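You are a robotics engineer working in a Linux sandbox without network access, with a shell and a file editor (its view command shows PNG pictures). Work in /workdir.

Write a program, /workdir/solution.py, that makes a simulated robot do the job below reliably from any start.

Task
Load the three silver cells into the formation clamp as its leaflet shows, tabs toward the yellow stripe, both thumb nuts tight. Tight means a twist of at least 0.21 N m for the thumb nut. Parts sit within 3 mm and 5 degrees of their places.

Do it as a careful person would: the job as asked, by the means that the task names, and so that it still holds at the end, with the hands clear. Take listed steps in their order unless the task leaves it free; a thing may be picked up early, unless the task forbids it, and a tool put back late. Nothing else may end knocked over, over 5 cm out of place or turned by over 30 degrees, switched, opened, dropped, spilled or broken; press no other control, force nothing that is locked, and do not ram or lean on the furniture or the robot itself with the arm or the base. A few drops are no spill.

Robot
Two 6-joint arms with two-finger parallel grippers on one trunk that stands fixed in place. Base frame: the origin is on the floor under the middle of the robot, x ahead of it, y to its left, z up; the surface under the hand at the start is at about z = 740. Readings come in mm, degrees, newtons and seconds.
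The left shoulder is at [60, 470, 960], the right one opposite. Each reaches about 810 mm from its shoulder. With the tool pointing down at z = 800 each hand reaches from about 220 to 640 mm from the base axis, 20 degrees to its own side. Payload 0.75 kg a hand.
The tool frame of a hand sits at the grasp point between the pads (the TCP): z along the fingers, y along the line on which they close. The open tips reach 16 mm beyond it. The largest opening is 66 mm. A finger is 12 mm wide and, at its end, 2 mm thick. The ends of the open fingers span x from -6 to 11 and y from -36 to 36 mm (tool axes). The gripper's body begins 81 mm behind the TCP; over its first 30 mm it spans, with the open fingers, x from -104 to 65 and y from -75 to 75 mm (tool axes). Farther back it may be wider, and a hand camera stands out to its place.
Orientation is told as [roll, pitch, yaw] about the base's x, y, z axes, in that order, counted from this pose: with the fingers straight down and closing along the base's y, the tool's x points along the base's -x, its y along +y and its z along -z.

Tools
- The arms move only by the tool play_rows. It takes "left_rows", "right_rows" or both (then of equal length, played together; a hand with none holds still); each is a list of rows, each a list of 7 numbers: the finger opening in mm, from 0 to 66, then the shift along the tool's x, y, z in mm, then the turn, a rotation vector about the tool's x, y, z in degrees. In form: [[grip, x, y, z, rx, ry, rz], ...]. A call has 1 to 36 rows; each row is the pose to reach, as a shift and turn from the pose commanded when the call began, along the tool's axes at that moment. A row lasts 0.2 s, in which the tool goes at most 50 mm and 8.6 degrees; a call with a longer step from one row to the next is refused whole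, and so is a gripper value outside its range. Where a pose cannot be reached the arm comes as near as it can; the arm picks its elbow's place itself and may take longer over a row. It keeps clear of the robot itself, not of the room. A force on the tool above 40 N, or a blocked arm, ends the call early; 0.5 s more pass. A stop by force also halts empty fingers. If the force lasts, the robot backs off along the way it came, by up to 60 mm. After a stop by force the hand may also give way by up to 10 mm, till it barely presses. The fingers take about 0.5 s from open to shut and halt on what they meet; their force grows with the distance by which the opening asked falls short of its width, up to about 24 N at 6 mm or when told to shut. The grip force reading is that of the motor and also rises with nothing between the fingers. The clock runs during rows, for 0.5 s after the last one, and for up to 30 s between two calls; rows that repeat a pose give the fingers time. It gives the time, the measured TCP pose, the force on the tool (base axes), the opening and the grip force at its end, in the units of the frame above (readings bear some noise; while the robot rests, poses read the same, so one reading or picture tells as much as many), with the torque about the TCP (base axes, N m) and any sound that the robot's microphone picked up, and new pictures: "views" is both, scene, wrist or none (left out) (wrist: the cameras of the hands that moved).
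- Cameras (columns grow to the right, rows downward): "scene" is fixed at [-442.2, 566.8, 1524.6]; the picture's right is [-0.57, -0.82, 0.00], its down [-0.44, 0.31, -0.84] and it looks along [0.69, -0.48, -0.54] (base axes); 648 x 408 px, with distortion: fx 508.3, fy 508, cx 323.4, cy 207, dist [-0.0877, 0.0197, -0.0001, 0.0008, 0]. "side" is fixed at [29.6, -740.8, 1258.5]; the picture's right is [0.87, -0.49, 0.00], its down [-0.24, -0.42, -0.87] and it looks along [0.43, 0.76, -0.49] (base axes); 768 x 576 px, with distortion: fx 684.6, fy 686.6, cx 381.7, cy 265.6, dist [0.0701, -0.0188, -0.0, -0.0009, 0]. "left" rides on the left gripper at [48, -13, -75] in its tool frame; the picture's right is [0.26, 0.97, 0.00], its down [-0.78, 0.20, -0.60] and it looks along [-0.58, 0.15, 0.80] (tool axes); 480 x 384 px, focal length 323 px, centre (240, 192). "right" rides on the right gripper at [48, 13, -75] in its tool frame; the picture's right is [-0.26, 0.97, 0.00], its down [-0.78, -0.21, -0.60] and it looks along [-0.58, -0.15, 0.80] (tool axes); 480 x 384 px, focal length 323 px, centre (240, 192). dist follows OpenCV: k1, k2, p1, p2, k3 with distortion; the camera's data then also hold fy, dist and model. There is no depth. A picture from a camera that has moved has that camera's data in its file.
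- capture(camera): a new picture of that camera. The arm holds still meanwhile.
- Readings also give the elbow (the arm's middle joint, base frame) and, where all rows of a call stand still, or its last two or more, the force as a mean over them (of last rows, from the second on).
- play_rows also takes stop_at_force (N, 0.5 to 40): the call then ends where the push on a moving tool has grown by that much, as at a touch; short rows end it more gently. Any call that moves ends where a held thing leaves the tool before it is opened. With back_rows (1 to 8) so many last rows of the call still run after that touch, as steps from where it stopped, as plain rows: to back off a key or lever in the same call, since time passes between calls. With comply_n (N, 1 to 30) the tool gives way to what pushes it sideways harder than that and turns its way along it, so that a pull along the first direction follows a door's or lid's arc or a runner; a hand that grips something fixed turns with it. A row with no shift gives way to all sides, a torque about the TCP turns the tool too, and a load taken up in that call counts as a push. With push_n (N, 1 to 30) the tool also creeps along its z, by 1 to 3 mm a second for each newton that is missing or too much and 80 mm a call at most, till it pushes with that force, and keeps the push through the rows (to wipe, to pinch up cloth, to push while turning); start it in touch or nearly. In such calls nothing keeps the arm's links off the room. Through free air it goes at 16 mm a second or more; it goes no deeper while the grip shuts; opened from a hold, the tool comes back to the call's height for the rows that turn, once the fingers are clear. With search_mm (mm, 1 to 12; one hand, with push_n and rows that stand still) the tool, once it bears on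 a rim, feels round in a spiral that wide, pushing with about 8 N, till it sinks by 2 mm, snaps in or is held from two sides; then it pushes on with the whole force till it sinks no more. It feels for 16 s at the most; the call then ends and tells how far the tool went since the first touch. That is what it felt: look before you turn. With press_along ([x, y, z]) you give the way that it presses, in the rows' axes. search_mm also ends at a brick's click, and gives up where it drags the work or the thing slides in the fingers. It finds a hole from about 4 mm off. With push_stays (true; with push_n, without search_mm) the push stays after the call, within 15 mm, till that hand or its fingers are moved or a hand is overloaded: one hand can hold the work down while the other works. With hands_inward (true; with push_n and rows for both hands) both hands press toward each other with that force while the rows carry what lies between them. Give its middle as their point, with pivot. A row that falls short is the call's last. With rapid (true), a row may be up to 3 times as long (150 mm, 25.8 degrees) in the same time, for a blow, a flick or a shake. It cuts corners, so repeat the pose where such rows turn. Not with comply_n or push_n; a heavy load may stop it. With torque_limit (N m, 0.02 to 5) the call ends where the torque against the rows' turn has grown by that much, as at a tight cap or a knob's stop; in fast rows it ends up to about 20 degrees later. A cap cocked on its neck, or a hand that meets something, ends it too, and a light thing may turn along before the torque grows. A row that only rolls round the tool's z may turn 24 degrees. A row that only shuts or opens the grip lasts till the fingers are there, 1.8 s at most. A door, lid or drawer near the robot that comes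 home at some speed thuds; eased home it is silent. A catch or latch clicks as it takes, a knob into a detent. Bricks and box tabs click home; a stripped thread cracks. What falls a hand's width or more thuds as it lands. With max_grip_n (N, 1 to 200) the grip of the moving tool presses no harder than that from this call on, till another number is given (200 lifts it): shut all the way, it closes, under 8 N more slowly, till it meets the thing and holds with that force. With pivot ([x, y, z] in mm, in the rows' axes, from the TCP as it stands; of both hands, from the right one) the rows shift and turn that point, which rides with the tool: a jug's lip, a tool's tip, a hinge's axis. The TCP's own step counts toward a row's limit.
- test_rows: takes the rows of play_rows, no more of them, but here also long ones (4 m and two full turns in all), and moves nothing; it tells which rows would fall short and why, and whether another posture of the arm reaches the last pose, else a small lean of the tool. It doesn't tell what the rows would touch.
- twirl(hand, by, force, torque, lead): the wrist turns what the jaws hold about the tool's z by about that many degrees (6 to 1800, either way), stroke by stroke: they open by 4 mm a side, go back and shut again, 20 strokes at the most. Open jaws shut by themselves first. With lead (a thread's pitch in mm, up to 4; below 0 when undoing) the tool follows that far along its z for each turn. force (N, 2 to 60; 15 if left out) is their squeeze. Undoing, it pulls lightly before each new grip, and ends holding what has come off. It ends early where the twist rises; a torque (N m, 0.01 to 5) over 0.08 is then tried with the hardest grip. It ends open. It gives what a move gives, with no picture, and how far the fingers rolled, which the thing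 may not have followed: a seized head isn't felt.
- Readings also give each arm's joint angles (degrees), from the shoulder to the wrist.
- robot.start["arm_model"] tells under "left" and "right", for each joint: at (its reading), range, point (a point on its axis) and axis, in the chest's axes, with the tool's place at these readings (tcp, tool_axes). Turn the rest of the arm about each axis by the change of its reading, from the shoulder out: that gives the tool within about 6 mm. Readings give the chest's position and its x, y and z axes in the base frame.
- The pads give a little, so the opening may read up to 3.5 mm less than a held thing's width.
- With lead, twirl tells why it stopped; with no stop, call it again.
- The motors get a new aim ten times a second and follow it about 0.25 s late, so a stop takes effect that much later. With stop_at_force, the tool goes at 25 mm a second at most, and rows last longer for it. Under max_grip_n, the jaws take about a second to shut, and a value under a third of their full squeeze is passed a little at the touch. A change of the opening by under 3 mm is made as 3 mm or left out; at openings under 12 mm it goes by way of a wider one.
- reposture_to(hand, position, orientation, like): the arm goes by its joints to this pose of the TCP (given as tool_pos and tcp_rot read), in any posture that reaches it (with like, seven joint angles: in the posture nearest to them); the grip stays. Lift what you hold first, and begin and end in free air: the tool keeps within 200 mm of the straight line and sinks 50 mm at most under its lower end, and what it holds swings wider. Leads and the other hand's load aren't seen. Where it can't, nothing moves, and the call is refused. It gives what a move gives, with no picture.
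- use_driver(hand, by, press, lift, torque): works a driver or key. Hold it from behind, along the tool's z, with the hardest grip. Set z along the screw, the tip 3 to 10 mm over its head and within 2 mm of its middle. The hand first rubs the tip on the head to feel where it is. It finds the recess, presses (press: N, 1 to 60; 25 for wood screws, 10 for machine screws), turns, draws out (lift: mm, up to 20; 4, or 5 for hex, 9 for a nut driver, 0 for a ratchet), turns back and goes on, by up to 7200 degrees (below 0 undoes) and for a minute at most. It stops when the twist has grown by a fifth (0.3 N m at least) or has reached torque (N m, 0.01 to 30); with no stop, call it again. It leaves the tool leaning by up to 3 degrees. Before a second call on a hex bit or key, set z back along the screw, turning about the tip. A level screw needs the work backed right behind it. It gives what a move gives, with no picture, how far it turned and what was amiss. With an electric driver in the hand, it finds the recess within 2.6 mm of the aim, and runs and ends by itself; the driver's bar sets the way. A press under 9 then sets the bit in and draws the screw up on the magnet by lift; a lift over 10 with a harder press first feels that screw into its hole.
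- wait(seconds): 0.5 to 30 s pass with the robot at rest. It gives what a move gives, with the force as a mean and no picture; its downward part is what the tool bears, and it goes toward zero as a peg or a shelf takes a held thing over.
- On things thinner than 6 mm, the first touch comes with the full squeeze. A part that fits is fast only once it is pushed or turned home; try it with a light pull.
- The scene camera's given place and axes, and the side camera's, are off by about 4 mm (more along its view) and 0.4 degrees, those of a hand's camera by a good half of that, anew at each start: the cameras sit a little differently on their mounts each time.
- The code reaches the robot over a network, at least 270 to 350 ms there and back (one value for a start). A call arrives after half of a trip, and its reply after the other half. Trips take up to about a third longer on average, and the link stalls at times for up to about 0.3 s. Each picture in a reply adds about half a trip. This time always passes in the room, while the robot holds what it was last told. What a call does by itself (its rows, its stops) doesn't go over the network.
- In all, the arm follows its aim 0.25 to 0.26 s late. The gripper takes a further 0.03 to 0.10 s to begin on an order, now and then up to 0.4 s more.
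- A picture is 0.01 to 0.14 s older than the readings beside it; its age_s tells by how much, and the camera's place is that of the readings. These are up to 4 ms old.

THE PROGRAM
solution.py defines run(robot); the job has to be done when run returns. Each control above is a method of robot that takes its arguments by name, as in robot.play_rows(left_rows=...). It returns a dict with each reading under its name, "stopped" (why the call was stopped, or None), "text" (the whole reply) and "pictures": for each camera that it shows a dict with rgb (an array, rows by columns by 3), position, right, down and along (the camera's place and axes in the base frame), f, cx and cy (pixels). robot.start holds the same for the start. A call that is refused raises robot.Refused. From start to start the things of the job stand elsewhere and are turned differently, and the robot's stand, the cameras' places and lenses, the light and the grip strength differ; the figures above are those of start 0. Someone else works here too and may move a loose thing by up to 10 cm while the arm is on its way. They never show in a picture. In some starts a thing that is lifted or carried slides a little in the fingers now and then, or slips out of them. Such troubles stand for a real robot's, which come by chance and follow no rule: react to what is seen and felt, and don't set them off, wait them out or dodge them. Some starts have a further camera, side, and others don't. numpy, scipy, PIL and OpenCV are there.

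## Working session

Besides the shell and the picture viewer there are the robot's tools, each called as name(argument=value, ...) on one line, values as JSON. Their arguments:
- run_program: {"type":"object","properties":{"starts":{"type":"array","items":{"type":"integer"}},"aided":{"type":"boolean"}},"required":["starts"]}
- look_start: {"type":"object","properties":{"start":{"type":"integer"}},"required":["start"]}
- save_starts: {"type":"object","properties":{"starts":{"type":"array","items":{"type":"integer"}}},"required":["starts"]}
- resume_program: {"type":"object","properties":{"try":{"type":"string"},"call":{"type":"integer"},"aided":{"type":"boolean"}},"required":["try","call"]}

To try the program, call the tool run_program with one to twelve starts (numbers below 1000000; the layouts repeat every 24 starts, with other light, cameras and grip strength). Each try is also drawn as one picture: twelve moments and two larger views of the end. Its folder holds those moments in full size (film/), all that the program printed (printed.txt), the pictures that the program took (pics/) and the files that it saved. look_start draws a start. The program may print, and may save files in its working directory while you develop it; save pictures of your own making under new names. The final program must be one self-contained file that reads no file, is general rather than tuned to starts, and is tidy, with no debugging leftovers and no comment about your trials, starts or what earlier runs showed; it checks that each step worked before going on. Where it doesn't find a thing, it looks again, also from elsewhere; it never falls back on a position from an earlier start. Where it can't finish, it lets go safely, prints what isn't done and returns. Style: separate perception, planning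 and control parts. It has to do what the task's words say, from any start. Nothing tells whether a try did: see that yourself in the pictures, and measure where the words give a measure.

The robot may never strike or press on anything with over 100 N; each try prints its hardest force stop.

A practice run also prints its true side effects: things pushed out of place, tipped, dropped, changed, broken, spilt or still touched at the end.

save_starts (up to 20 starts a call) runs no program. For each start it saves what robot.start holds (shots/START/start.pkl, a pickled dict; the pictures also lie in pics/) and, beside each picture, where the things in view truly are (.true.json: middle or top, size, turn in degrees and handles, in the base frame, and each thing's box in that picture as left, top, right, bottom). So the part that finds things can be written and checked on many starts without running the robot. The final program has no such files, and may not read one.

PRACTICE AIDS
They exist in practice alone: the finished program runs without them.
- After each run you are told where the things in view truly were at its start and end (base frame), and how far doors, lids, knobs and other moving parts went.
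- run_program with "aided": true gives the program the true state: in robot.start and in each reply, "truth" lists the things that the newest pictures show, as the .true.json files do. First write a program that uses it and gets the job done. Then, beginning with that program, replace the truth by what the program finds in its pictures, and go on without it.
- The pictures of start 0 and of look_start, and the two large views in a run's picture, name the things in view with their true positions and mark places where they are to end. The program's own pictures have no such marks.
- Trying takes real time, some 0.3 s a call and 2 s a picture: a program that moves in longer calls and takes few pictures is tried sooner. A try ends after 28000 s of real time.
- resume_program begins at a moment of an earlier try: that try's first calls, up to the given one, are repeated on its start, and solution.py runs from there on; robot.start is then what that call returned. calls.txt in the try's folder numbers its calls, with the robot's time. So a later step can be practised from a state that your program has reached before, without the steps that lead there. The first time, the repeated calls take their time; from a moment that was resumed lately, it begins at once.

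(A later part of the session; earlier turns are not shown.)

```bash
cd /workdir && cat src/a_geometry.py src/b_models.py
```

```text
from dataclasses import dataclass

import cv2
import numpy as np
from scipy.spatial.transform import Rotation

# ======================================================================
# Geometry (millimetres; poses are 4 x 4 matrices)
# ======================================================================

X_AXIS, Y_AXIS, UP = np.eye(3)
FINGERS_DOWN = np.diag([-1.0, 1.0, -1.0])


def pose(position=(0, 0, 0), axes=np.eye(3)):
    out = np.zeros(np.broadcast_shapes(np.shape(position)[:-1], np.shape(axes)[:-2]) + (4, 4))
    out[..., :3, :3], out[..., :3, 3], out[..., 3, 3] = axes, position, 1
    return out


def inverse(frame):
    return np.linalg.inv(frame)


def apply(frame, points):
    return np.asarray(points, float) @ frame[:3, :3].T + frame[:3, 3]


def unit(vector):
    vector = np.asarray(vector, float)
    return vector / (np.linalg.norm(vector, axis=-1, keepdims=True) + 1e-12)


def rotation(vector):
    """Rotation matrices of rotation vectors in radians."""
    matrices = Rotation.from_rotvec(np.array(vector, float).reshape(-1, 3)).as_matrix()
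    return matrices.reshape(np.shape(vector)[:-1] + (3, 3))


def rotation_vector(matrix):
    return Rotation.from_matrix(matrix).as_rotvec()


def turn(axis, degrees):
    return rotation(unit(axis) * np.radians(degrees)[..., None])


def orthonormal(matrix):
    left, _, right = np.linalg.svd(matrix)
    return left @ right


def swing(source, target):
    """Smallest rotation that takes one direction to another."""
    axis = np.cross(source, target)
    return rotation(unit(axis) * np.arctan2(np.linalg.norm(axis), np.dot(source, target)))


def angle_between(first, second):
    return np.degrees(np.arccos(np.clip(np.dot(unit(first), unit(second)), -1, 1)))


def flat_pose(x, y, z, yaw=0.0):
    return pose((x, y, z), turn(UP, yaw))


def yaw_of(frame):
    return np.degrees(np.arctan2(frame[1, 0] - frame[0, 1], frame[0, 0] + frame[1, 1]))


def tilt_of(frame):
    return angle_between(frame[:3, 2], UP)


def raised(frame, height):
    return pose((0, 0, height)) @ frame


def nudged(frame, step):
    """The frame shifted by step[:3] and turned about its origin by step[3:], in outer axes."""
    return pose(frame[:3, 3] + step[:3], rotation(step[3:]) @ frame[:3, :3])


def difference(frame, reference):
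    """The step for which nudged(reference, step) is the frame."""
    return np.r_[frame[:3, 3] - reference[:3, 3],
                 rotation_vector(frame[:3, :3] @ reference[:3, :3].T)]


def gap(frame, reference):
    """Distance in mm and angle in degrees between two frames."""
    step = difference(frame, reference)
    return np.linalg.norm(step[:3]), np.degrees(np.linalg.norm(step[3:]))


def shortened(vector, length):
    return vector * min(1.0, length / (np.linalg.norm(vector) + 1e-9))


def information(shift, degrees):
    """Inverse covariance of a pose from its spreads along and about the three axes."""
    spread = np.r_[np.broadcast_to(shift, 3), np.radians(np.broadcast_to(degrees, 3))]
    return np.diag(1 / spread ** 2)


# ======================================================================
# Shapes of the kit. A part's frame is the one it has in the clamp: x away
# from the stripe, y along the posts' line, the origin under its middle.
# ======================================================================


def rectangle(x0, x1, y0, y1):
    return np.array([(x0, y0), (x1, y0), (x1, y1), (x0, y1)], float)


def circle(x, y, radius, corners=32):
    angles = np.arange(corners) * 2 * np.pi / corners
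    return np.c_[x + radius * np.cos(angles), y + radius * np.sin(angles)]


def rounded(corners, radius):
    """A right-angled outline with its corners rounded."""
    corners, out = np.array(corners, float), []
    for before, here, after in zip(np.roll(corners, 1, 0), corners, np.roll(corners, -1, 0)):
        back, ahead = unit(before - here), unit(after - here)
        out += [here + radius * (back * (1 - np.sin(a)) + ahead * (1 - np.cos(a)))
                for a in np.linspace(0, np.pi / 2, 4)]
    return np.array(out)


def along_outline(outline, spacing):
    """Evenly spaced points of a closed outline, with the normals to their right."""
    steps = np.roll(outline, -1, 0) - outline
    ends = np.cumsum(np.linalg.norm(steps, axis=1))
    count = max(12, int(ends[-1] / spacing))
    marks = (np.arange(count) + 0.5) * ends[-1] / count
    side = np.searchsorted(ends, marks)
    heading = unit(steps[side])
    points = np.roll(outline, -1, 0)[side] - heading * (ends[side] - marks)[:, None]
    return points, np.c_[heading[:, 1], -heading[:, 0]]


class Prism:
    """An anticlockwise outline, with holes, between two heights.

    edges says what the camera can follow: "silhouette", "top" (the upper rim alone),
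    "flanks" (the two sides of a cylinder), "round" (silhouette and flanks) or "none".
    """

    def __init__(self, outline, low, high, paint=None, edges="silhouette", holes=(), spacing=2.5):
        self.outline, self.holes = np.array(outline, float), list(holes)
        self.low, self.high, self.paint, self.edges = low, high, paint, edges
        rings = [along_outline(self.outline, spacing)]
        rings += [along_outline(hole[::-1], 1.5) for hole in self.holes]
        self.rim, self.normals = (np.vstack(column) for column in zip(*rings))
        self.corner = self.outline.min(0) - 2
        size = np.ptp(self.outline, axis=0) + 4
        self.grain = max(0.25, size.max() / 700)
        self.plan = np.zeros((size / self.grain).astype(int)[::-1] + 1, np.uint8)
        for ring, value in [(self.outline, 1)] + [(hole, 0) for hole in self.holes]:
            cells = np.round((ring - self.corner) / self.grain * 16).astype(np.int32)
            cv2.fillPoly(self.plan, [cells], value, shift=4)
        self.depth = (cv2.distanceTransform(self.plan, cv2.DIST_L2, 5)
                      - cv2.distanceTransform(1 - self.plan, cv2.DIST_L2, 5)) * self.grain

    def depth_at(self, points):
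        """How far inside the outline the points lie in plan; below zero outside it."""
        cells = (points[..., :2] - self.corner) / self.grain
        inside = np.clip(cells, 0, np.array(self.plan.shape[::-1]) - 1)
        index = np.round(inside).astype(int)
        return (self.depth[index[..., 1], index[..., 0]]
                - np.linalg.norm(cells - inside, axis=-1) * self.grain)

    def distance(self, points):
        """Distance of points from the solid; below zero inside it."""
        beside = -self.depth_at(points)
        beyond = np.maximum(self.low - points[..., 2], points[..., 2] - self.high)
        return (np.hypot(np.maximum(beside, 0), np.maximum(beyond, 0))
                + np.minimum(np.maximum(beside, beyond), 0))

    def hides(self, eye, points, margin):
        """Which points the solid, widened by the margin, hides from the eye."""
        rays = points - eye
        rays[np.abs(rays) < 1e-6] = 1e-6
        lower = np.r_[self.outline.min(0) - max(margin, 0), self.low + 0.2]
        upper = np.r_[self.outline.max(0) + max(margin, 0), self.high - 0.2]
        first, second = (lower - eye) / rays, (upper - eye) / rays
        enter = np.maximum(np.minimum(first, second).max(1), 0)
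        leave = np.minimum(np.maximum(first, second).min(1), 1)
        hit = enter < leave
        if hit.any():
            stations = enter[hit, None] + (leave - enter)[hit, None] * np.linspace(0, 1, 7)
            hit[hit] = (self.depth_at(eye + stations[..., None] * rays[hit, None]) > -margin).any(1)
        return hit

    def visible_edges(self, eye):
        """Points, tangents and outward directions of the edges that show from the eye."""
        pieces = [np.zeros((3, 0, 3))]
        if self.edges in ("silhouette", "top", "round"):
            near, far = self.high, self.low
            if eye[2] < (self.low + self.high) / 2:
                near, far = far, near
            facing = ((eye[:2] - self.rim) * self.normals).sum(1) > 0
            facing &= self.edges != "top"
            outward = np.c_[self.normals, np.zeros(len(self.rim))]
            pieces.append([np.c_[self.rim, np.where(facing, far, near)],
                           np.cross(UP, outward), outward])
        if self.edges in ("flanks", "round"):
            middle = self.outline.mean(0)
            radius = np.linalg.norm(self.outline[0] - middle)
            toward = eye[:2] - middle
            spread = np.arccos(min(1.0, radius / (np.linalg.norm(toward) + 1e-9)))
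            heights = np.arange(self.low + 1, self.high - 0.5, 2.0)
            for side in (-spread, spread) if spread > 0.6 else ():
                angle = np.arctan2(toward[1], toward[0]) + side
                outward = np.tile([np.cos(angle), np.sin(angle), 0], (len(heights), 1))
                pieces.append([np.c_[middle + radius * outward[:, :2], heights],
                               np.tile(UP, (len(heights), 1)), outward])
        return np.concatenate(pieces, axis=1)


# The kit's frame lies on top of the kit board, between the posts of the clamp as laid out.
BOARD_HEIGHT = 748.0
TABLE_LEVEL = -8.0
BASE_TOP = 14.0
POST_TOP = 104.0
POSTS_Y = (-70.0, 70.0)
WAIST_Y = -12.0

BOARD = Prism(rectangle(-190, 150, -320, 320), TABLE_LEVEL, 0, "board", spacing=6)
BASE = Prism(rectangle(-62, 34, -95, 95), 0, BASE_TOP, "steel", "top")
STRIPE = Prism(rectangle(-61, -52, -90, 90), BASE_TOP, BASE_TOP + 0.01, "yellow", "top")
POSTS = [Prism(circle(0, y, radius), low, high, None, "flanks")
         for y in POSTS_Y for radius, low, high in ((3.5, BASE_TOP, 90), (4, 90, POST_TOP - 1))]
RESTS = [Prism(rectangle(x - 20, x + 20, y - 3, y + 3), 0, 8, None, "none")
         for x in (-120, -12, 96) for y in (-213, -137)]

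BORES = [circle(0, y, 4.5) for y in POSTS_Y]
TRAY_OUTLINE = rounded([
    (-16, -86), (16, -86), (16, -57), (26, -57), (26, -27), (16.5, -27), (16.5, 3), (26, 3),
    (26, 57), (16, 57), (16, 86), (-16, 86), (-16, 57), (-50, 57), (-50, 3), (-16.5, 3),
    (-16.5, -27), (-26, -27), (-26, -57), (-16, -57)], 3)
FENCES = [(-13, 13, -53, -50), (-37, 13, 50, 53), (-22, -19, -47, -31), (19, 22, -47, -31),
          (19, 22, 25, 46), (-39, -26, 7, 10), (-47, -44, 28, 35)]
CELL_OUTLINE = rounded([(-18, -49), (18, -49), (18, 49), (-43, 49), (-43, 11), (-18, 11)], 1.5)

SHAPES = {
    "board": [BOARD] + RESTS,
    "base": [BASE, STRIPE] + POSTS,
    "carrier": [Prism(TRAY_OUTLINE, 0, 8, "orange", holes=BORES)]
    + [Prism(rectangle(*fence), 8, 11, None, "none") for fence in FENCES],
    "cell": [Prism(CELL_OUTLINE, 1.8, 2.8, "steel", spacing=2)]
    + [Prism(rectangle(-56, -43, y - 3.5, y + 3.5), 1.7, 2.3, None, "none") for y in (20, 41.5)],
    "plate": [Prism(TRAY_OUTLINE, 0, 8, "blue", holes=BORES)],
    "spring": [Prism(circle(0, 0, 8.6), 1, 24, "yellow", "round", spacing=1.2)],
    "bar": [Prism(rectangle(-12, 12, -86, 86), 0, 8, "black", holes=BORES)],
    "nut": [Prism(circle(0, 0, 15), 5, 14, "yellow", "round", spacing=1.2),
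            Prism(circle(0, 0, 8), 0, 5, "yellow", "round", spacing=1.5)],
}


@dataclass(frozen=True)
class Grip:
    """Where a part can be pinched: across that width, along x at yaw 90 and along y at yaw 0."""
    point: tuple
    width: float
    yaw: float = 90
    cost: float = 0
    final: bool = True


@dataclass(frozen=True)
class Kind:
    """How many there are of a part, and how it is held: depth is from grip point to finger tips."""
    count: int
    height: float
    span: float
    grips: tuple
    depth: float = 3.5
    squeeze: float = 200
    round: bool = False

    @property
    def middle(self):
        return self.height / 2 * UP


TRAY_GRIPS = (Grip((0, WAIST_Y, 4.5), 33), Grip((-37, 30, 4.5), 54, 0, cost=1.5),
              Grip((0, -72, 4.5), 32, cost=10, final=False), Grip((0, 72, 4.5), 32, cost=10, final=False))
KINDS = {
    "carrier": Kind(3, 8, 70, TRAY_GRIPS),
    "cell": Kind(3, 4, 45, (Grip((0, WAIST_Y, 2), 36), Grip((-31, 30, 2), 38, 0, 3, False)), squeeze=12),
    "plate": Kind(1, 8, 70, TRAY_GRIPS),
    "spring": Kind(2, 25, 0, (Grip((0, 0, 14), 17.5),), depth=5, round=True),
    "bar": Kind(1, 8, 70, (Grip((0, 0, 4.5), 24), Grip((0, -20, 4.5), 24, cost=2), Grip((0, 20, 4.5), 24, cost=2))),
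    "nut": Kind(2, 14, 0, (Grip((0, 0, 9.5), 30),), depth=5, round=True),
}


def surface_points(solids, spacing):
    """Points spread over the solids' faces."""
    out = []
    for solid in solids:
        low, high = solid.outline.min(0), solid.outline.max(0)
        grid = np.mgrid[low[0]:high[0]:spacing, low[1]:high[1]:spacing].reshape(2, -1).T
        grid = grid[solid.depth_at(grid) > 0.5]
        rim = along_outline(solid.outline, spacing)[0]
        out += [np.insert(grid, 2, z, 1) for z in (solid.low, solid.high)]
        for z in np.linspace(solid.low, solid.high, 2 + int((solid.high - solid.low) / spacing)):
            out.append(np.insert(rim, 2, z, 1))
    return np.vstack(out)


def thinned(points, count):
    return points[::max(1, len(points) // count)]


SKINS = {kind: surface_points(solids, 1.3) for kind, solids in SHAPES.items()}


@dataclass(eq=False)
class Thing:
    """A rigid thing, where it is believed to be, and how firmly (None: for certain)."""
    kind: str
    pose: np.ndarray
    firmness: np.ndarray = None
    placed: bool = False
    expected: int = 0
    matched: int = 0

    @property
    def solids(self):
        return SHAPES[self.kind]

    @property
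    def agreement(self):
        return self.matched / max(self.expected, 1)


# The hand, in tool axes. Across a finger, y is counted outward from its pad.
FULL_OPENING = 66.0
PINCH = np.array([3.5, 0.0, 16.1])
FINGER_SECTIONS = np.array([  # z, x from, x to, y from, y to
    (-81, -20.0, 20.0, 4.0, 29.0), (-58, -27.4, 27.0, 7.1, 29.0), (-46, -23.2, 27.0, 6.0, 25.0),
    (-36, -19.7, 18.3, 5.0, 25.5), (-20, -14.1, 15.6, 3.4, 18.3), (16.1, -1.4, 8.4, 0.0, 2.3)])
FINGER_EDGES = np.array([[(-19.4, 4.9, -35), (-1.4, 0, 16.1)], [(-1.4, 0, 16.1), (8.4, 0, 16.1)],
                         [(8.4, 2.3, 16.1), (11.6, 9.3, 0)]])
HAND_BOXES = np.array([  # lower and upper corners
    [(-22, -75, -110), (22, 75, -80)], [(20, -25, -97), (65, 25, -72)],
    [(-104, -24, -140), (-54, 24, -92)], [(-60, -24, -140), (0, 24, -110)],
    [(-30, -35, -230), (30, 35, -105)]], float)


def finger_corners(opening, side):
    """The four corners of each section of one finger."""
    return np.array([[(x, side * (opening / 2 + y), z) for x in (x0, x1) for y in (y0, y1)]
                     for z, x0, x1, y0, y1 in FINGER_SECTIONS])


class Relief:
    """The height of the work area, cell by cell."""
    GRAIN = 2.0
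    CORNER = np.array([-360.0, -700.0])
    SIZE = np.array([400, 700])

    def __init__(self, things, ground=TABLE_LEVEL):
        self.heights = np.zeros(self.SIZE, np.float32) + ground
        for thing in things:
            points = apply(thing.pose, SKINS[thing.kind])
            np.maximum.at(self.heights, self.cells(points), points[:, 2])
        self.spread = {0: self.heights}

    @classmethod
    def grid(cls, height):
        """The middles of all cells, at one height."""
        cells = np.indices(cls.SIZE).transpose(1, 2, 0)
        return np.insert(cls.CORNER + (cells + 0.5) * cls.GRAIN, 2, height, 2)

    def cells(self, points):
        cells = np.clip(((points[..., :2] - self.CORNER) / self.GRAIN).astype(int), 0, self.SIZE - 1)
        return cells[..., 0], cells[..., 1]

    def under(self, points, radius=0):
        """The greatest height within that radius of each point."""
        if radius not in self.spread:
            width = 2 * round(radius / self.GRAIN) + 1
            disc = cv2.getStructuringElement(cv2.MORPH_ELLIPSE, (width, width))
            self.spread[radius] = cv2.dilate(self.heights, disc)
        return self.spread[radius][self.cells(points)]

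    def laid(self, kind, frame):
        """The pose in which a part, let down from that pose without turning, bears on something."""
        points = apply(frame, SKINS[kind])
        return raised(frame, np.percentile(self.under(points) - points[:, 2], 97))

    def settled(self, kind, frame):
        """The pose in which a part, let down from that pose and free to tip, lies lowest."""
        middle = apply(frame, KINDS[kind].middle)
        tips = rotation(np.radians(np.mgrid[-48:49:4, -48:49:4, 0:1].reshape(3, -1).T))
        points = (apply(frame, thinned(SKINS[kind], 1500)) - middle) @ tips.transpose(0, 2, 1)
        heights = (self.under(points + middle) - points[..., 2]).max(1)
        best = heights.argmin()
        return pose((*middle[:2], heights[best]), tips[best]) @ pose(-middle) @ frame
```

```bash
cd /workdir && cat src/h_arm.py src/f_kinematics.py
```

```text
# ======================================================================
# Control: moving one arm
# ======================================================================


class Setback(Exception):
    """A step did not work, but may on another attempt."""


class Arm:
    """Moves one hand to true poses, allowing for the sag and friction of its joints."""

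    # Degrees by which a joint's command lies beyond its reading as it turns up and as it turns
    # down, and how much farther it may stray.
    TURNING_UP = np.array([0.3, -0.45, -0.3, 0.08, 0.13, 0.27])
    TURNING_DOWN = np.array([-0.3, -1.75, -0.9, -0.08, -0.13, -0.27])
    STRAY = np.array([0.25, 0.8, 1.1, 0.4, 0.8, 0.45])
    AT_REST = (TURNING_UP + TURNING_DOWN) / 2

    def __init__(self, robot, side):
        self.robot, self.side = robot, side
        self.sign = 1 if side == "left" else -1
        self.kinematics = Kinematics(robot.start, side)
        self.reply = robot.start
        self.reading = tool_reading(robot.start, side)
        self.nominal_mount = inverse(self.reading) @ camera_reading(robot.start["pictures"][side])
        self.calibration = Calibration(self.kinematics, self.nominal_mount)
        self.command = self.joints + self.AT_REST
        self.grip, self.squeeze = FULL_OPENING, None
        self.held = self.hold = None

    @property
    def tool(self):
        return self.calibration.true_tool(self.reading)

    @property
    def opening(self):
        return self.reply[self.side + "_gripper_width"]

    @property
    def joints(self):
        return self.kinematics.joints(self.reading)

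    def read(self, reply):
        self.reply, self.reading = reply, tool_reading(reply, self.side)
        self.calibration.travel(self.reading)
        if self.held is not None:
            self.held.pose = self.tool @ self.hold
        return reply

    def picture(self):
        return self.robot.capture(camera=self.side)["pictures"][self.side]

    def play(self, commands, pressing=False, **options):
        """Commands a series of joint angles, one a row, in one call; tells what stopped it."""
        origin = inverse(self.kinematics.tool(self.command))
        steps = [origin @ self.kinematics.tool(command) for command in commands]
        rows = [[float(self.grip), *step[:3, 3].tolist(),
                 *np.degrees(rotation_vector(step[:3, :3])).tolist()] for step in steps]
        try:
            reply = self.read(self.robot.play_rows(**{self.side + "_rows": rows}, **options))
        except self.robot.Refused as refusal:
            raise Setback(f"a move was refused: {refusal}") from refusal
        stopped = reply["stopped"] or ("out of reach" in reply["text"] and "out of reach")
        lead = self.AT_REST if stopped else commands[-1] - self.joints
        if not pressing:
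            lead = np.clip(lead, self.TURNING_DOWN - self.STRAY, self.TURNING_UP + self.STRAY)
        self.command = self.joints + lead
        return stopped

    def follow(self, route, speed=30.0, **options):
        """Goes through a list of joint angles at up to that many mm a row, easing in and out."""
        route = np.array([self.joints] + list(route))
        tools = [self.kinematics.tool(joints) for joints in route]
        legs = [gap(a, b) for a, b in zip(tools, tools[1:])]
        marks = np.r_[0, np.cumsum([max(mm / speed, degrees / 6.0, 1e-6) for mm, degrees in legs])]
        rows = int(np.ceil(marks[-1])) + 2
        pace = np.minimum(1, np.minimum(np.arange(1, rows + 1), np.arange(rows, 0, -1)) / 2.0)
        stations = np.r_[0, np.cumsum(pace)] * marks[-1] / pace.sum()
        path = np.array([np.interp(stations, marks, column) for column in route.T]).T
        lead, commands = self.command - self.joints, []
        for before, here in zip(path, path[1:]):
            lead = np.clip(lead + 2 * (here - before), self.TURNING_DOWN, self.TURNING_UP)
            commands.append(here + lead)
        for first in range(0, len(commands), 34):
            stopped = self.play(commands[first:first + 34], **options)
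            if stopped:
                raise Setback(f"the {self.side} arm was stopped: {stopped}")

    def trim(self, frame, step, pressing=False, **options):
        """Nudges a frame that rides with the tool by a small step; tells what stopped it.

        The waist and shoulder stick, so the wrist stands in for them at the price of a slight
        tilt where they would have to reverse.
        """
        joints, lead = self.joints, self.command - self.joints
        slopes = self.kinematics.jacobian(joints, frame[:3, 3])
        into = np.kron(np.eye(2), self.calibration.base()[:3, :3])
        scale = np.r_[0.4, 0.4, 0.6, np.radians([1.0, 1.0, 0.25])]
        slopes, wanted = into @ slopes / scale[:, None], step / scale
        effort = np.diag([6.0, 1.0, 0.5, 0.1, 0.1, 0.1])
        options_by_cost = []
        for waist, shoulder in ((0, 0), (0, 1), (1, 0), (1, 1)):
            used = slopes * (waist, shoulder, 1, 1, 1, 1)
            turns = np.linalg.solve(used.T @ used + effort, used.T @ wanted)
            play = np.where(turns > 0, np.maximum(self.TURNING_UP - lead, 0),
                            np.minimum(self.TURNING_DOWN - lead, 0)) * (np.abs(turns) > 0.04)
            cost = np.sum((wanted - used @ turns) ** 2) + turns @ effort @ turns + 3 * np.abs(play[:2]).sum()
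            options_by_cost.append((cost, turns + play * (0.7, 0.7, 0.3, 0, 0, 0.5)))
        turns = min(options_by_cost, key=lambda pair: pair[0])[1]
        rows = 2 + int(np.abs(turns).max() / 1.2)
        return self.play([self.command + turns * (n + 1) / rows for n in range(rows)], pressing, **options)

    def correction(self, frame, target):
        """The step that takes a frame to its target, less the share that is mere scatter."""
        step = difference(target, self.tool @ frame)
        step[:3] -= 0.4 * shortened(step[:3], 1.2)
        return step

    def glide(self, goal, speed=15.0):
        """Takes the tool straight to a pose close by."""
        start = self.tool
        step = difference(goal, start)
        joints = self.calibration.joints_for(np.array([nudged(start, step * n / 6) for n in range(7)]))
        self.follow(self.joints + joints[1:] - joints[0], speed)

    def rise(self, height, direction=UP):
        self.glide(within_reach(self, pose(height * direction) @ self.tool))

    def miss(self, frame, target, span):
        """How far sideways a frame that rides with the tool is off its target, out to a span."""
        step = difference(target, self.tool @ frame)
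        swing_out = np.cross(step[3:], span * target[:3, 1])
        return max(np.linalg.norm((step[:3] + side * swing_out)[:2]) for side in (-1, 1))

    def align(self, frame, target, span, tolerance, tries=7):
        """Trims until a frame that rides with the tool is near its target; tells if it is."""
        for n in range(tries + 1):
            step = self.correction(frame, target)
            if self.miss(frame, target, span) < tolerance * (1 + n / 10) and abs(step[2]) < 2:
                return True
            if n < tries:
                self.trim(frame, step)
        return False

    def sink(self, frame, target, near=1.0, push=7.0, tries=10, spread=0.0, patience=None):
        """Lowers a frame toward a target, and tells how many mm short of it it stays.

        Where it is held up, the aim goes at most push mm deeper and feels about by the spread.
        """
        owed, limit = np.zeros(6), np.r_[3, 3, push, np.radians([2, 2, 1.5])]
        stalled = 0
        for n in range(tries):
            before = self.tool @ frame
            if before[2, 3] - target[2, 3] < near or stalled == patience:
                break
            step = self.correction(frame, target)
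            step[2] = max(step[2] - 1, -4)
            if stalled:
                step[:2] += spread * np.array([np.cos(2.4 * n), np.sin(2.4 * n)])
            wanted = np.clip(owed + step, -limit, limit)
            self.trim(frame, wanted - owed, pressing=True)
            owed = wanted - difference(self.tool @ frame, before)
            stalled = stalled + 1 if owed[2] < -0.7 * push else 0
        return (self.tool @ frame)[2, 3] - target[2, 3]

    def relax(self):
        """Takes back what the command lies beyond the joints' friction."""
        lead = self.command - self.joints
        eased = np.clip(lead, self.TURNING_DOWN - 0.15, self.TURNING_UP + 0.15)
        if np.abs(eased - lead).max() > 0.1:
            self.play([self.joints + eased] * 2)

    def set_grip(self, opening, squeeze=200, rows=3, pressing=False):
        self.grip = float(np.clip(opening, 0, FULL_OPENING))
        options = {} if squeeze == self.squeeze else {"max_grip_n": squeeze}
        self.squeeze = squeeze
        return self.play([self.command] * rows, pressing, **options)


# ======================================================================
# Planning: the arms' kinematics
# ======================================================================

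MOVING_JOINTS = [0, 1, 3, 4, 5, 6]


class Kinematics:
    """Forward and inverse kinematics of one arm with a spherical wrist (angles in degrees)."""

    def __init__(self, start, side):
        model = start["arm_model"][side]
        chest = pose(start["chest position"], orthonormal(np.array(start["chest axes"]).T))
        self.limits = np.array(model["range"])[MOVING_JOINTS]
        self.points = apply(chest, np.array(model["point"])[MOVING_JOINTS])
        self.axes = unit(np.array(model["axis"])[MOVING_JOINTS]) @ chest[:3, :3].T
        self.home = chest @ pose(model["tcp"], orthonormal(np.array(model["tool_axes"]).T))
        self.home, self.axes, self.points = self.chain(-np.array(model["at"])[MOVING_JOINTS])
        self.shoulder, elbow, wrist = self.points[[1, 2, 4]]
        self.hand_length = np.linalg.norm(self.home[:3, 3] - wrist)
        self.links = np.linalg.norm([elbow - self.shoulder, wrist - elbow], axis=1)
        self.outward = unit(np.cross(self.axes[1], UP))
        self.slopes = [np.arctan2(link @ UP, link @ self.outward)
                       for link in (elbow - self.shoulder, wrist - elbow)]
        roll, bend = self.axes[3], self.axes[4]
        self.wrist_axes = orthonormal(np.array([roll, bend, np.cross(roll, bend)]).T)

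    def chain(self, joints):
        """The tool's pose, and each joint's axis and a point on it."""
        moved, axes, points = np.eye(4), [], []
        for axis, point, spin in zip(self.axes, self.points, turn(self.axes, joints)):
            axes.append(moved[:3, :3] @ axis)
            points.append(apply(moved, point))
            moved = moved @ pose(point - spin @ point, spin)
        return moved @ self.home, np.array(axes), np.array(points)

    def tool(self, joints):
        return self.chain(joints)[0]

    def jacobian(self, joints, offset):
        """Nudge of a frame that rides at that offset from the TCP, for a degree of each joint."""
        tool, axes, points = self.chain(joints)
        return np.radians(np.vstack([np.cross(axes, apply(tool, offset) - points).T, axes.T]))

    def wrist(self, tool):
        return tool[..., :3, 3] - self.hand_length * tool[..., :3, 2]

    def slack(self, joints):
        """How much farther the arm could stretch from these joint angles."""
        bend = np.maximum(np.radians(joints[..., 2]) + self.slopes[0] - self.slopes[1], 0)
        return self.links.sum() * (1 - np.cos(bend / 2))

    def joints(self, tool):
        """Joint angles for poses, elbow up; as stretched as can be where they are too far."""
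        wrist = self.wrist(tool) - self.shoulder
        upper, fore = self.links
        span = np.clip(np.linalg.norm(wrist, axis=-1), 1.0, upper + fore - 1e-3)
        heading = np.arctan2(np.cross(self.outward, wrist) @ self.axes[0], wrist @ self.outward)
        rise = np.arctan2(wrist[..., 2], np.hypot(wrist[..., 0], wrist[..., 1]))
        lift = np.arccos(np.clip((upper ** 2 + span ** 2 - fore ** 2) / (2 * upper * span), -1, 1))
        dip = np.arccos(np.clip((fore ** 2 + span ** 2 - upper ** 2) / (2 * fore * span), -1, 1))
        shoulder, forearm = self.slopes[0] - rise - lift, self.slopes[1] - rise + dip
        undone = (rotation(-forearm[..., None] * self.axes[1])
                  @ rotation(-heading[..., None] * self.axes[0]))
        rest = self.wrist_axes.T @ undone @ tool[..., :3, :3] @ self.home[:3, :3].T @ self.wrist_axes
        sense = np.sign(self.axes[5] @ self.axes[3])
        return np.degrees(np.stack([
            heading, shoulder, forearm - shoulder, np.arctan2(rest[..., 1, 0], -rest[..., 2, 0]),
            np.arccos(np.clip(rest[..., 0, 0], -1, 1)),
            sense * np.arctan2(rest[..., 0, 1], rest[..., 0, 2])], -1))
```

```bash
cd /workdir && cat src/c_vision.py src/c_xsearch.py
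```

```text
# ======================================================================
# Perception: pictures, edges and pose fits
# ======================================================================

EDGE_TRUST = {None: 0.5, "steel": 0.5}
MODEL_ERROR = 0.3


def ramp(values, zero, one):
    return np.clip((values - zero) / (one - zero), 0, 1)


def widened(mask, radius):
    disc = cv2.getStructuringElement(cv2.MORPH_ELLIPSE, (2 * radius + 1,) * 2)
    return cv2.dilate(mask.astype(np.uint8), disc) > 0


def sample(image, places):
    places = places.astype(np.float32)
    return cv2.remap(image.astype(np.float32, copy=False), places[..., 0], places[..., 1],
                     cv2.INTER_LINEAR, borderMode=cv2.BORDER_REPLICATE)


class View:
    """One picture of a hand camera, with its colours told relative to the kit board's."""

    def __init__(self, picture, camera, board_colour, covered):
        self.rgb = picture["rgb"].astype(np.float32)
        self.focal = picture["f"]
        self.centre = np.array([picture["cx"], picture["cy"]]) - 0.5
        self.camera, self.covered = camera, covered
        logs = np.log(cv2.GaussianBlur(self.rgb, (0, 0), 0.7) + 6) - np.log(board_colour + 6)
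        self.red, self.blue = logs[..., 0] - logs[..., 1], logs[..., 2] - logs[..., 1]
        self.light = logs.max(2)
        self.paints = {}

    def paint(self, name):
        """For each pixel, how well it agrees with a paint: 0 or less for no, 1 or more for yes."""
        if name not in self.paints:
            self.paints[name] = self.match_paint(name).astype(np.float32)
        return self.paints[name]

    def match_paint(self, name):
        red, blue, light = self.red, self.blue, self.light
        lit = ramp(light, -2.0, -1.5)
        if name == "orange":
            return ramp(red, 0.08, 0.36) * ramp(blue + 1.6 * red, -0.25, 0.0)
        if name == "blue":
            return ramp(blue - red, 0.85, 1.15) * lit
        if name == "yellow":
            return ramp(blue, -0.15, -0.6) * ramp(blue + 1.6 * red, 0.0, -0.25)
        if name == "black":
            return np.clip(0.3 - light, 0, 2.5) / 0.9 * ramp(np.hypot(red, blue), 0.5, 0.3) - 0.7
        warmth = cv2.GaussianBlur(red - blue, (0, 0), 0.8)
        if name == "steel":
            return np.clip(0.05 - warmth, 0, 0.2) / 0.09 * ramp(warmth, -0.45, -0.3) * lit - 0.85
        return ramp(warmth, -0.55, -0.15) * ramp(warmth, 0.5, 0.25) * lit

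    def project(self, points):
        local = apply(inverse(self.camera), points)
        return local[..., :2] / np.maximum(local[..., 2:], 1.0) * self.focal + self.centre

    def rays(self, pixels):
        slopes = (pixels - self.centre) / self.focal
        return np.concatenate([slopes, np.ones_like(slopes[..., :1])], -1) @ self.camera[:3, :3].T

    def on_plane(self, pixels, height):
        rays, eye = self.rays(pixels), self.camera[:3, 3]
        return eye + rays * (height - eye[2]) / np.minimum(rays[..., 2:], -0.05)

    def shows(self, pixels, border=3):
        """Which pixels lie in the picture and clear of the fingers."""
        size = np.array(self.covered.shape[::-1])
        index = np.clip(np.round(pixels), 0, size - 1).astype(int)
        inside = ((pixels >= border) & (pixels <= size - 1 - border)).all(-1)
        return inside & ~self.covered[index[..., 1], index[..., 0]]

    def silhouette(self, things):
        """The pixels that the things take up, the kit board aside."""
        mask = np.zeros(self.covered.shape, np.uint8)
        for thing in things:
            for solid in thing.solids:
                if solid is BOARD:
                    continue
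                low, high = (self.project(apply(thing.pose, np.insert(solid.outline, 2, z, 1)))
                             for z in (solid.low, solid.high))
                low, high = (np.clip(16 * ring, -1e5, 1e5).astype(np.int32) for ring in (low, high))
                sides = np.stack([low, high, np.roll(high, 1, 0), np.roll(low, 1, 0)], 1)
                for polygon in [low, high, *sides]:
                    cv2.fillPoly(mask, [polygon], 1, shift=4)
        return mask > 0


def hidden(points, eye, things, owner=None):
    """Which points the things hide from the eye; the owner is the thing they lie on."""
    out = np.zeros(len(points), bool)
    for thing in things:
        into = inverse(thing.pose)
        local, local_eye = apply(into, points), apply(into, eye)
        for solid in thing.solids:
            out |= solid.hides(local_eye, local, -0.7 if thing is owner else 0.7)
    return out


def edge_offsets(view, pixels, normals, paint, reach):
    """Where, along each normal, the paint ends (px); NaN where it doesn't within reach."""
    steps = np.arange(-reach - 4, reach + 4.1, 0.5)
    across = np.c_[-normals[:, 1], normals[:, 0]]
    lines = pixels[:, None] + steps[:, None] * normals[:, None]
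    strips = [lines + side * across[:, None] for side in (-1, 0, 1)]
    colours = np.mean([sample(view.rgb, strip) for strip in strips], 0)
    change = np.zeros(lines.shape[:2])
    change[:, 1:-1] = np.linalg.norm(colours[:, 2:] - colours[:, :-2], axis=2)
    if paint:
        match = np.mean([sample(view.paint(paint), strip) for strip in strips], 0)
        total = np.cumsum(match, 1)
        drop = (total[:, 7:-9] - total[:, 2:-14] - total[:, 13:-3] + total[:, 8:-8]) / 5
    else:
        drop = change[:, 8:-8] / 30
    clear = view.shows(lines, 0)
    clear = clear[:, 8:-8] & clear[:, 3:-13] & clear[:, 13:-3]
    merit = np.minimum(drop, 1) * clear * np.exp(-0.5 * (steps[8:-8] / reach) ** 2)
    best, rows = merit.argmax(1), np.arange(len(pixels))
    found = (drop[rows, best] > 0.35) & clear[rows, best]
    near = np.arange(-3, 4)
    window = change[rows[:, None], best[:, None] + 8 + near]
    peak = best + 8 + near[(window * np.exp(-0.5 * (near / 3.0) ** 2)).argmax(1)]
    around = change[rows[:, None], peak[:, None] + np.arange(-2, 3)]
    weights = np.maximum(around - 0.5 * around.max(1, keepdims=True), 1e-6)
    offsets = steps[peak] + 0.5 * (weights @ np.arange(-2, 3)) / weights.sum(1)
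    return np.where(found, offsets, np.nan)


def match_edges(view, thing, scenery, reach):
    """The thing's visible edge points, their normals in the picture and where each was found."""
    eye, rows = view.camera[:3, 3], []
    for solid in thing.solids:
        if solid.edges == "none":
            continue
        local, tangents, outward = solid.visible_edges(apply(inverse(thing.pose), eye))
        points = apply(thing.pose, local)
        pixels = view.project(points)
        keep = view.shows(pixels) & (apply(inverse(view.camera), points)[:, 2] > 20)
        if keep.any():
            keep[keep] = ~hidden(points[keep], eye, scenery, thing)
        alike = [other for other in scenery if other is not thing and other.solids[0].paint == solid.paint]
        if keep.any() and solid.paint in ("orange", "yellow"):
            keep[keep] = ~hidden(eye + 4 * (points[keep] - eye), eye, alike)
        if not keep.any():
            continue
        local, pixels = local[keep], pixels[keep]
        heading = view.project(apply(thing.pose, local + tangents[keep])) - pixels
        normals = unit(np.c_[heading[:, 1], -heading[:, 0]])
        away = view.project(apply(thing.pose, local + outward[keep])) - pixels
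        normals *= np.sign((normals * away).sum(1))[:, None]
        offsets = edge_offsets(view, pixels, normals, solid.paint, reach)
        weight = np.clip(np.linalg.norm(heading, axis=1), 0.2, 1.0) * EDGE_TRUST.get(solid.paint, 1)
        targets = (normals * pixels).sum(1) + offsets
        thing.expected += len(local)
        rows.append(np.c_[local, normals, targets, weight][np.isfinite(offsets)])
    return np.vstack(rows) if rows else np.zeros((0, 7))


def edge_equations(view, thing, matches):
    """Misfits in px, and their slopes against a nudge of the thing and of the camera."""
    points, normals = apply(thing.pose, matches[:, :3]), matches[:, 3:5]
    local = apply(inverse(view.camera), points)
    slopes = local[:, :2] / local[:, 2:]
    misfit = (normals * (slopes * view.focal + view.centre)).sum(1) - matches[:, 5]
    pull = np.c_[normals, -(normals * slopes).sum(1)] * view.focal / local[:, 2:]
    pull = pull @ view.camera[:3, :3].T
    by_thing = np.c_[pull, np.cross(points - thing.pose[:3, 3], pull)]
    by_camera = -np.c_[pull, np.cross(points - view.camera[:3, 3], pull)]
    return misfit, by_thing, by_camera


def fit_poses(views, things, scenery, camera_firmness=None, reaches=(8, 4, 2.5)):
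    """Moves the things, as far as their firmness allows, onto the edges in the views.

    With a camera_firmness, the camera of the only view moves too. Returns the covariance of
    the camera's pose followed by those of the things.
    """
    def frames():
        return [views[0].camera] + [thing.pose for thing in things]

    priors = frames()
    firmness = [camera_firmness] + [thing.firmness for thing in things]
    for reach in reaches:
        for thing in things:
            thing.expected = 0
        matches = [(view, n, match_edges(view, thing, scenery, reach))
                   for view in views for n, thing in enumerate(things, 1)]
        for tolerance in (reach, 0.6 * reach, 0.4 * reach):
            normal, gradient = np.zeros((6 * len(priors),) * 2), np.zeros(6 * len(priors))
            for n, (frame, firm) in enumerate(zip(frames(), firmness)):
                block = slice(6 * n, 6 * n + 6)
                normal[block, block] = information(1e-4, 1e-4) if firm is None else firm
                gradient[block] = normal[block, block] @ difference(frame, priors[n])
            for thing in things:
                thing.matched = 0
            for view, n, match in matches:
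                misfit, by_thing, by_camera = edge_equations(view, things[n - 1], match)
                blur = np.hypot(1, MODEL_ERROR * np.linalg.norm(by_thing[:, :3], axis=1))
                weight = match[:, 6] / (blur * (1 + (misfit / (tolerance * blur)) ** 2)) ** 2
                slopes, index = np.c_[by_camera, by_thing], np.r_[0:6, 6 * n:6 * n + 6]
                normal[np.ix_(index, index)] += slopes.T @ (slopes * weight[:, None])
                gradient[index] += slopes.T @ (misfit * weight)
                things[n - 1].matched += int((np.abs(misfit) < 1.25 * blur).sum())
            step = -np.linalg.solve(normal, gradient).reshape(-1, 6)
            if camera_firmness is not None:
                views[0].camera = nudged(views[0].camera, step[0])
            for thing, move in zip(things, step[1:]):
                if thing.firmness is not None:
                    thing.pose = nudged(thing.pose, move)
    covariance = np.linalg.inv(normal)
    return [covariance[n:n + 6, n:n + 6] for n in range(0, len(normal), 6)]


def board_colour(picture):
    """The kit board's colour in a picture that shows much of it."""
    rgb = cv2.blur(picture["rgb"], (5, 5)).reshape(-1, 3).astype(float)
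    logs = np.log(rgb + 6)
    tint = np.c_[logs[:, 0] - logs[:, 1], logs[:, 2] - logs[:, 1]]
    chosen = (np.abs(tint - (0.05, -0.1)).max(1) < 0.2) & (rgb[:, 1] > 70)
    for radius in (0.08, 0.05, 0.03, 0.03):
        if not chosen.any():
            return None
        middle = np.median(tint[chosen], 0)
        chosen = (np.linalg.norm(tint - middle, axis=1) < radius) & (rgb[:, 1] > 70)
    return np.median(rgb[chosen], 0) if chosen.mean() > 0.02 else None


def finger_cover(picture, mount, opening, margin=4):
    """The pixels that the fingers take up."""
    cover = np.zeros(picture["rgb"].shape[:2], np.uint8)
    for side in (-1, 1):
        local = apply(inverse(mount), finger_corners(opening, side)[1:])
        pixels = local[..., :2] / np.maximum(local[..., 2:], 2) * picture["f"]
        pixels += (picture["cx"], picture["cy"])
        for pair in zip(pixels, pixels[1:]):
            cv2.fillConvexPoly(cover, cv2.convexHull(np.vstack(pair).astype(np.int32)), 1)
    return widened(cover, margin)


def mount_from_fingers(shots, mount, colour):
    """The camera's place on the hand, from the fingers' outlines in (picture, opening) pairs."""
    views = [View(picture, mount, colour, np.zeros(picture["rgb"].shape[:2], bool))
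             for picture, _ in shots]
    shift = np.zeros(3)
    for reach in (20, 14, 8, 4, 2.5):
        slopes, misfits = [], []
        for view, (_, opening), side in ((v, s, side) for v, s in zip(views, shots) for side in (-1, 1)):
            view.camera = pose(shift) @ mount
            inside = view.project(np.array([0, side * (opening / 2 + 4), -5]))
            for start, end in (FINGER_EDGES + (0, opening / 2, 0)) * (1, side, 1):
                points = start + np.linspace(0.12, 0.88, 14)[:, None] * (end - start)
                pixels = view.project(points)
                normal = unit((pixels[-1] - pixels[0])[::-1] * (1, -1))
                normals = np.tile(normal * np.sign(normal @ (pixels[0] - inside)), (14, 1))
                offsets = edge_offsets(view, pixels, normals, "black", reach)
                rows = np.c_[points, normals, (normals * pixels).sum(1) + offsets]
                misfit, _, by_camera = edge_equations(view, Thing("", np.eye(4)),
                                                      rows[np.isfinite(offsets)])
                slopes.append(by_camera[:, :3])
                misfits.append(misfit)
        slopes, misfits, step = np.vstack(slopes), np.hstack(misfits), np.zeros(3)
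        for tolerance in (reach, 0.5 * reach, 0.3 * reach):
            weighted = slopes.T / (1 + ((misfits + slopes @ step) / tolerance) ** 2) ** 2
            step = -np.linalg.solve(weighted @ slopes + np.eye(3), weighted @ misfits + shift)
        shift += step
    return pose(shift) @ mount


# ======================================================================
# Perception: finding things whose place is not known
# ======================================================================

FLAT = information((12, 12, 0.3), (0.3, 0.3, 20))
ROUGH = information((12, 12, 4), (0.3, 0.3, 20))
ASKEW = information((12, 12, 1.5), (6, 6, 20))


def plan_evidence(views, paint, grid, known):
    """Seen from above, for or against a paint at each grid point: from -1 to 1, 0 if unseen."""
    total, weights = 0, 1e-12
    for view in views:
        pixels = view.project(grid)
        weight = view.shows(pixels) * (sample(view.silhouette(known), pixels) < 0.5)
        weight = weight / np.sum((grid - view.camera[:3, 3]) ** 2, -1)
        total = total + weight * (2 * np.clip(sample(view.paint(paint), pixels), 0, 1) - 1)
        weights = weights + weight
    return (total / weights).astype(np.float32)


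def stencil(solid, yaw, grain):
    """A filter that answers 1 to a solid's outline filled with its paint and ringed by others."""
    reach = int((np.linalg.norm(solid.outline, axis=1).max() + 10) / grain)
    offsets = (np.indices((2 * reach + 1,) * 2).transpose(1, 2, 0) - reach) * grain
    depth = solid.depth_at(offsets @ turn(UP, yaw)[:2, :2])
    inside, ring = depth > 0, (depth < -2) & (depth > -10)
    return ((inside / inside.sum() - ring / ring.sum()) / 2).astype(np.float32)


def best_outline(views, solids, grid, known):
    """The score and flat pose of the best match of some solids' outlines on a grid."""
    grain = grid[1, 0, 0] - grid[0, 0, 0]
    evidence = [plan_evidence(views, solid.paint, grid + solid.high * UP, known) for solid in solids]
    best = (-np.inf, None)
    for yaw in range(0, 360, 5):
        score = np.mean([cv2.filter2D(plan, -1, stencil(solid, yaw, grain), borderType=cv2.BORDER_CONSTANT)
                         for plan, solid in zip(evidence, solids)], 0)
        if score.max() > best[0]:
            best = score.max(), flat_pose(*grid[np.unravel_index(score.argmax(), score.shape)], yaw)
    return best


def overlap(views, thing, known):
    """How well a part's silhouettes and the patches of its paint there cover each other."""
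    common = either = 0
    for view in views:
        shape = view.silhouette([thing])
        clear = widened(shape, 4) & ~view.covered & ~view.silhouette(known)
        painted = widened(view.paint(thing.solids[0].paint) > 0.5, 2)
        painted = ~widened(~painted, 2)
        common += (shape & painted & clear).sum()
        either += ((shape | painted) & clear).sum()
    return common / (either + 30)


def best_fit(views, guesses, known, relief):
    """Of (kind, level pose) guesses, the part that fits the views best, with its score."""
    fitted = []
    for kind, frame in guesses:
        thing = Thing(kind, relief.laid(kind, frame), ROUGH)
        fit_poses(views, [thing], known + [thing], reaches=(12, 6))
        level = thing.pose
        options = [(relief.laid(kind, level), FLAT)]
        tipped = relief.settled(kind, level)
        if gap(tipped, level)[1] > 3:
            options.append((tipped, ASKEW))
        for start, firmness in options:
            thing = Thing(kind, start, firmness)
            thing.firmness = np.linalg.inv(fit_poses(views, [thing], known + [thing], reaches=(6, 4, 2.5))[1])
            fitted.append(((overlap(views, thing, known) + thing.agreement) / 2, thing))
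    return max(fitted, key=lambda pair: pair[0])


def find_flat_part(views, kind, known, relief):
    """A carrier, cell, plate or bar that is not among the known things, or None."""
    grid = Relief.grid(0)[50:290, 110:590]
    score, frame = best_outline(views, SHAPES[kind][:1], grid, known)
    if score < 0.3:
        return None
    score, thing = best_fit(views, [(kind, frame)], known, relief)
    return thing if score > 0.5 else None


def yellow_spots(views, known):
    """Where yellow patches of the size of a spring or nut lie, the most often seen first."""
    spots = []
    for view in views:
        mask = (view.paint("yellow") > 0.5) & ~view.covered & ~widened(view.silhouette(known), 2)
        _, _, stats, middles = cv2.connectedComponentsWithStats(widened(mask, 1).astype(np.uint8))
        points = view.on_plane(middles, 5)
        areas = stats[:, 4] * np.sum((points - view.camera[:3, 3]) ** 2, 1) / view.focal ** 2
        spots += list(points[(areas > 180) & (areas < 1400) & (BOARD.depth_at(points) > -110)
                             & (points[:, 0] < 205)])
    spots, middles = np.reshape(spots, (-1, 3)), []
    while len(spots):
        near = np.linalg.norm(spots[:, None] - spots, axis=2) < 18
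        group = near[near.sum(1).argmax()]
        middles.append(spots[group].mean(0))
        spots = spots[~group]
    return middles


def find_round_part(views, spot, kinds, known, relief):
    """The spring or nut, standing or not, that lies at a spot, with its score."""
    attitudes = {"spring": [(0, 0)] + [(yaw, 90) for yaw in range(0, 180, 45)], "nut": [(0, 0), (0, 180)]}
    guesses = [(kind, flat_pose(*spot, yaw) @ pose(axes=turn(X_AXIS, tilt)) @ pose(-KINDS[kind].middle))
               for kind in kinds for yaw, tilt in attitudes[kind]]
    return best_fit([view for view in views if view.shows(view.project(spot))], guesses, known, relief)


def foreign_heights(views, known):
    """Heights to allow for where no view shows the bare table or something known."""
    grid = Relief.grid(TABLE_LEVEL)
    depth = BOARD.depth_at(grid)
    bare = (depth > -6) | (grid[..., 0] < BOARD.outline[:, 0].min())
    for view in views:
        pixels = view.project(grid)
        seen = view.shows(pixels)
        tint = np.stack([sample(view.red, pixels), sample(view.blue, pixels)], -1)
        rim = seen & (depth < -6) & (depth > -30)
        if rim.sum() > 500:
            bare |= seen & (np.linalg.norm(tint - np.median(tint[rim], 0), axis=-1) < 0.2)
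        bare |= seen & (sample(widened(view.silhouette(known), 3), pixels) > 0.5)
    foreign = widened(~widened(bare, 3), 3).astype(np.uint8)
    inward = cv2.distanceTransform(foreign, cv2.DIST_L2, 5) * Relief.GRAIN
    behind = grid[..., 0] > BOARD.outline[:, 0].max() + 50
    return TABLE_LEVEL + np.minimum(1.5 * inward, np.where(behind, 270, 100))
```

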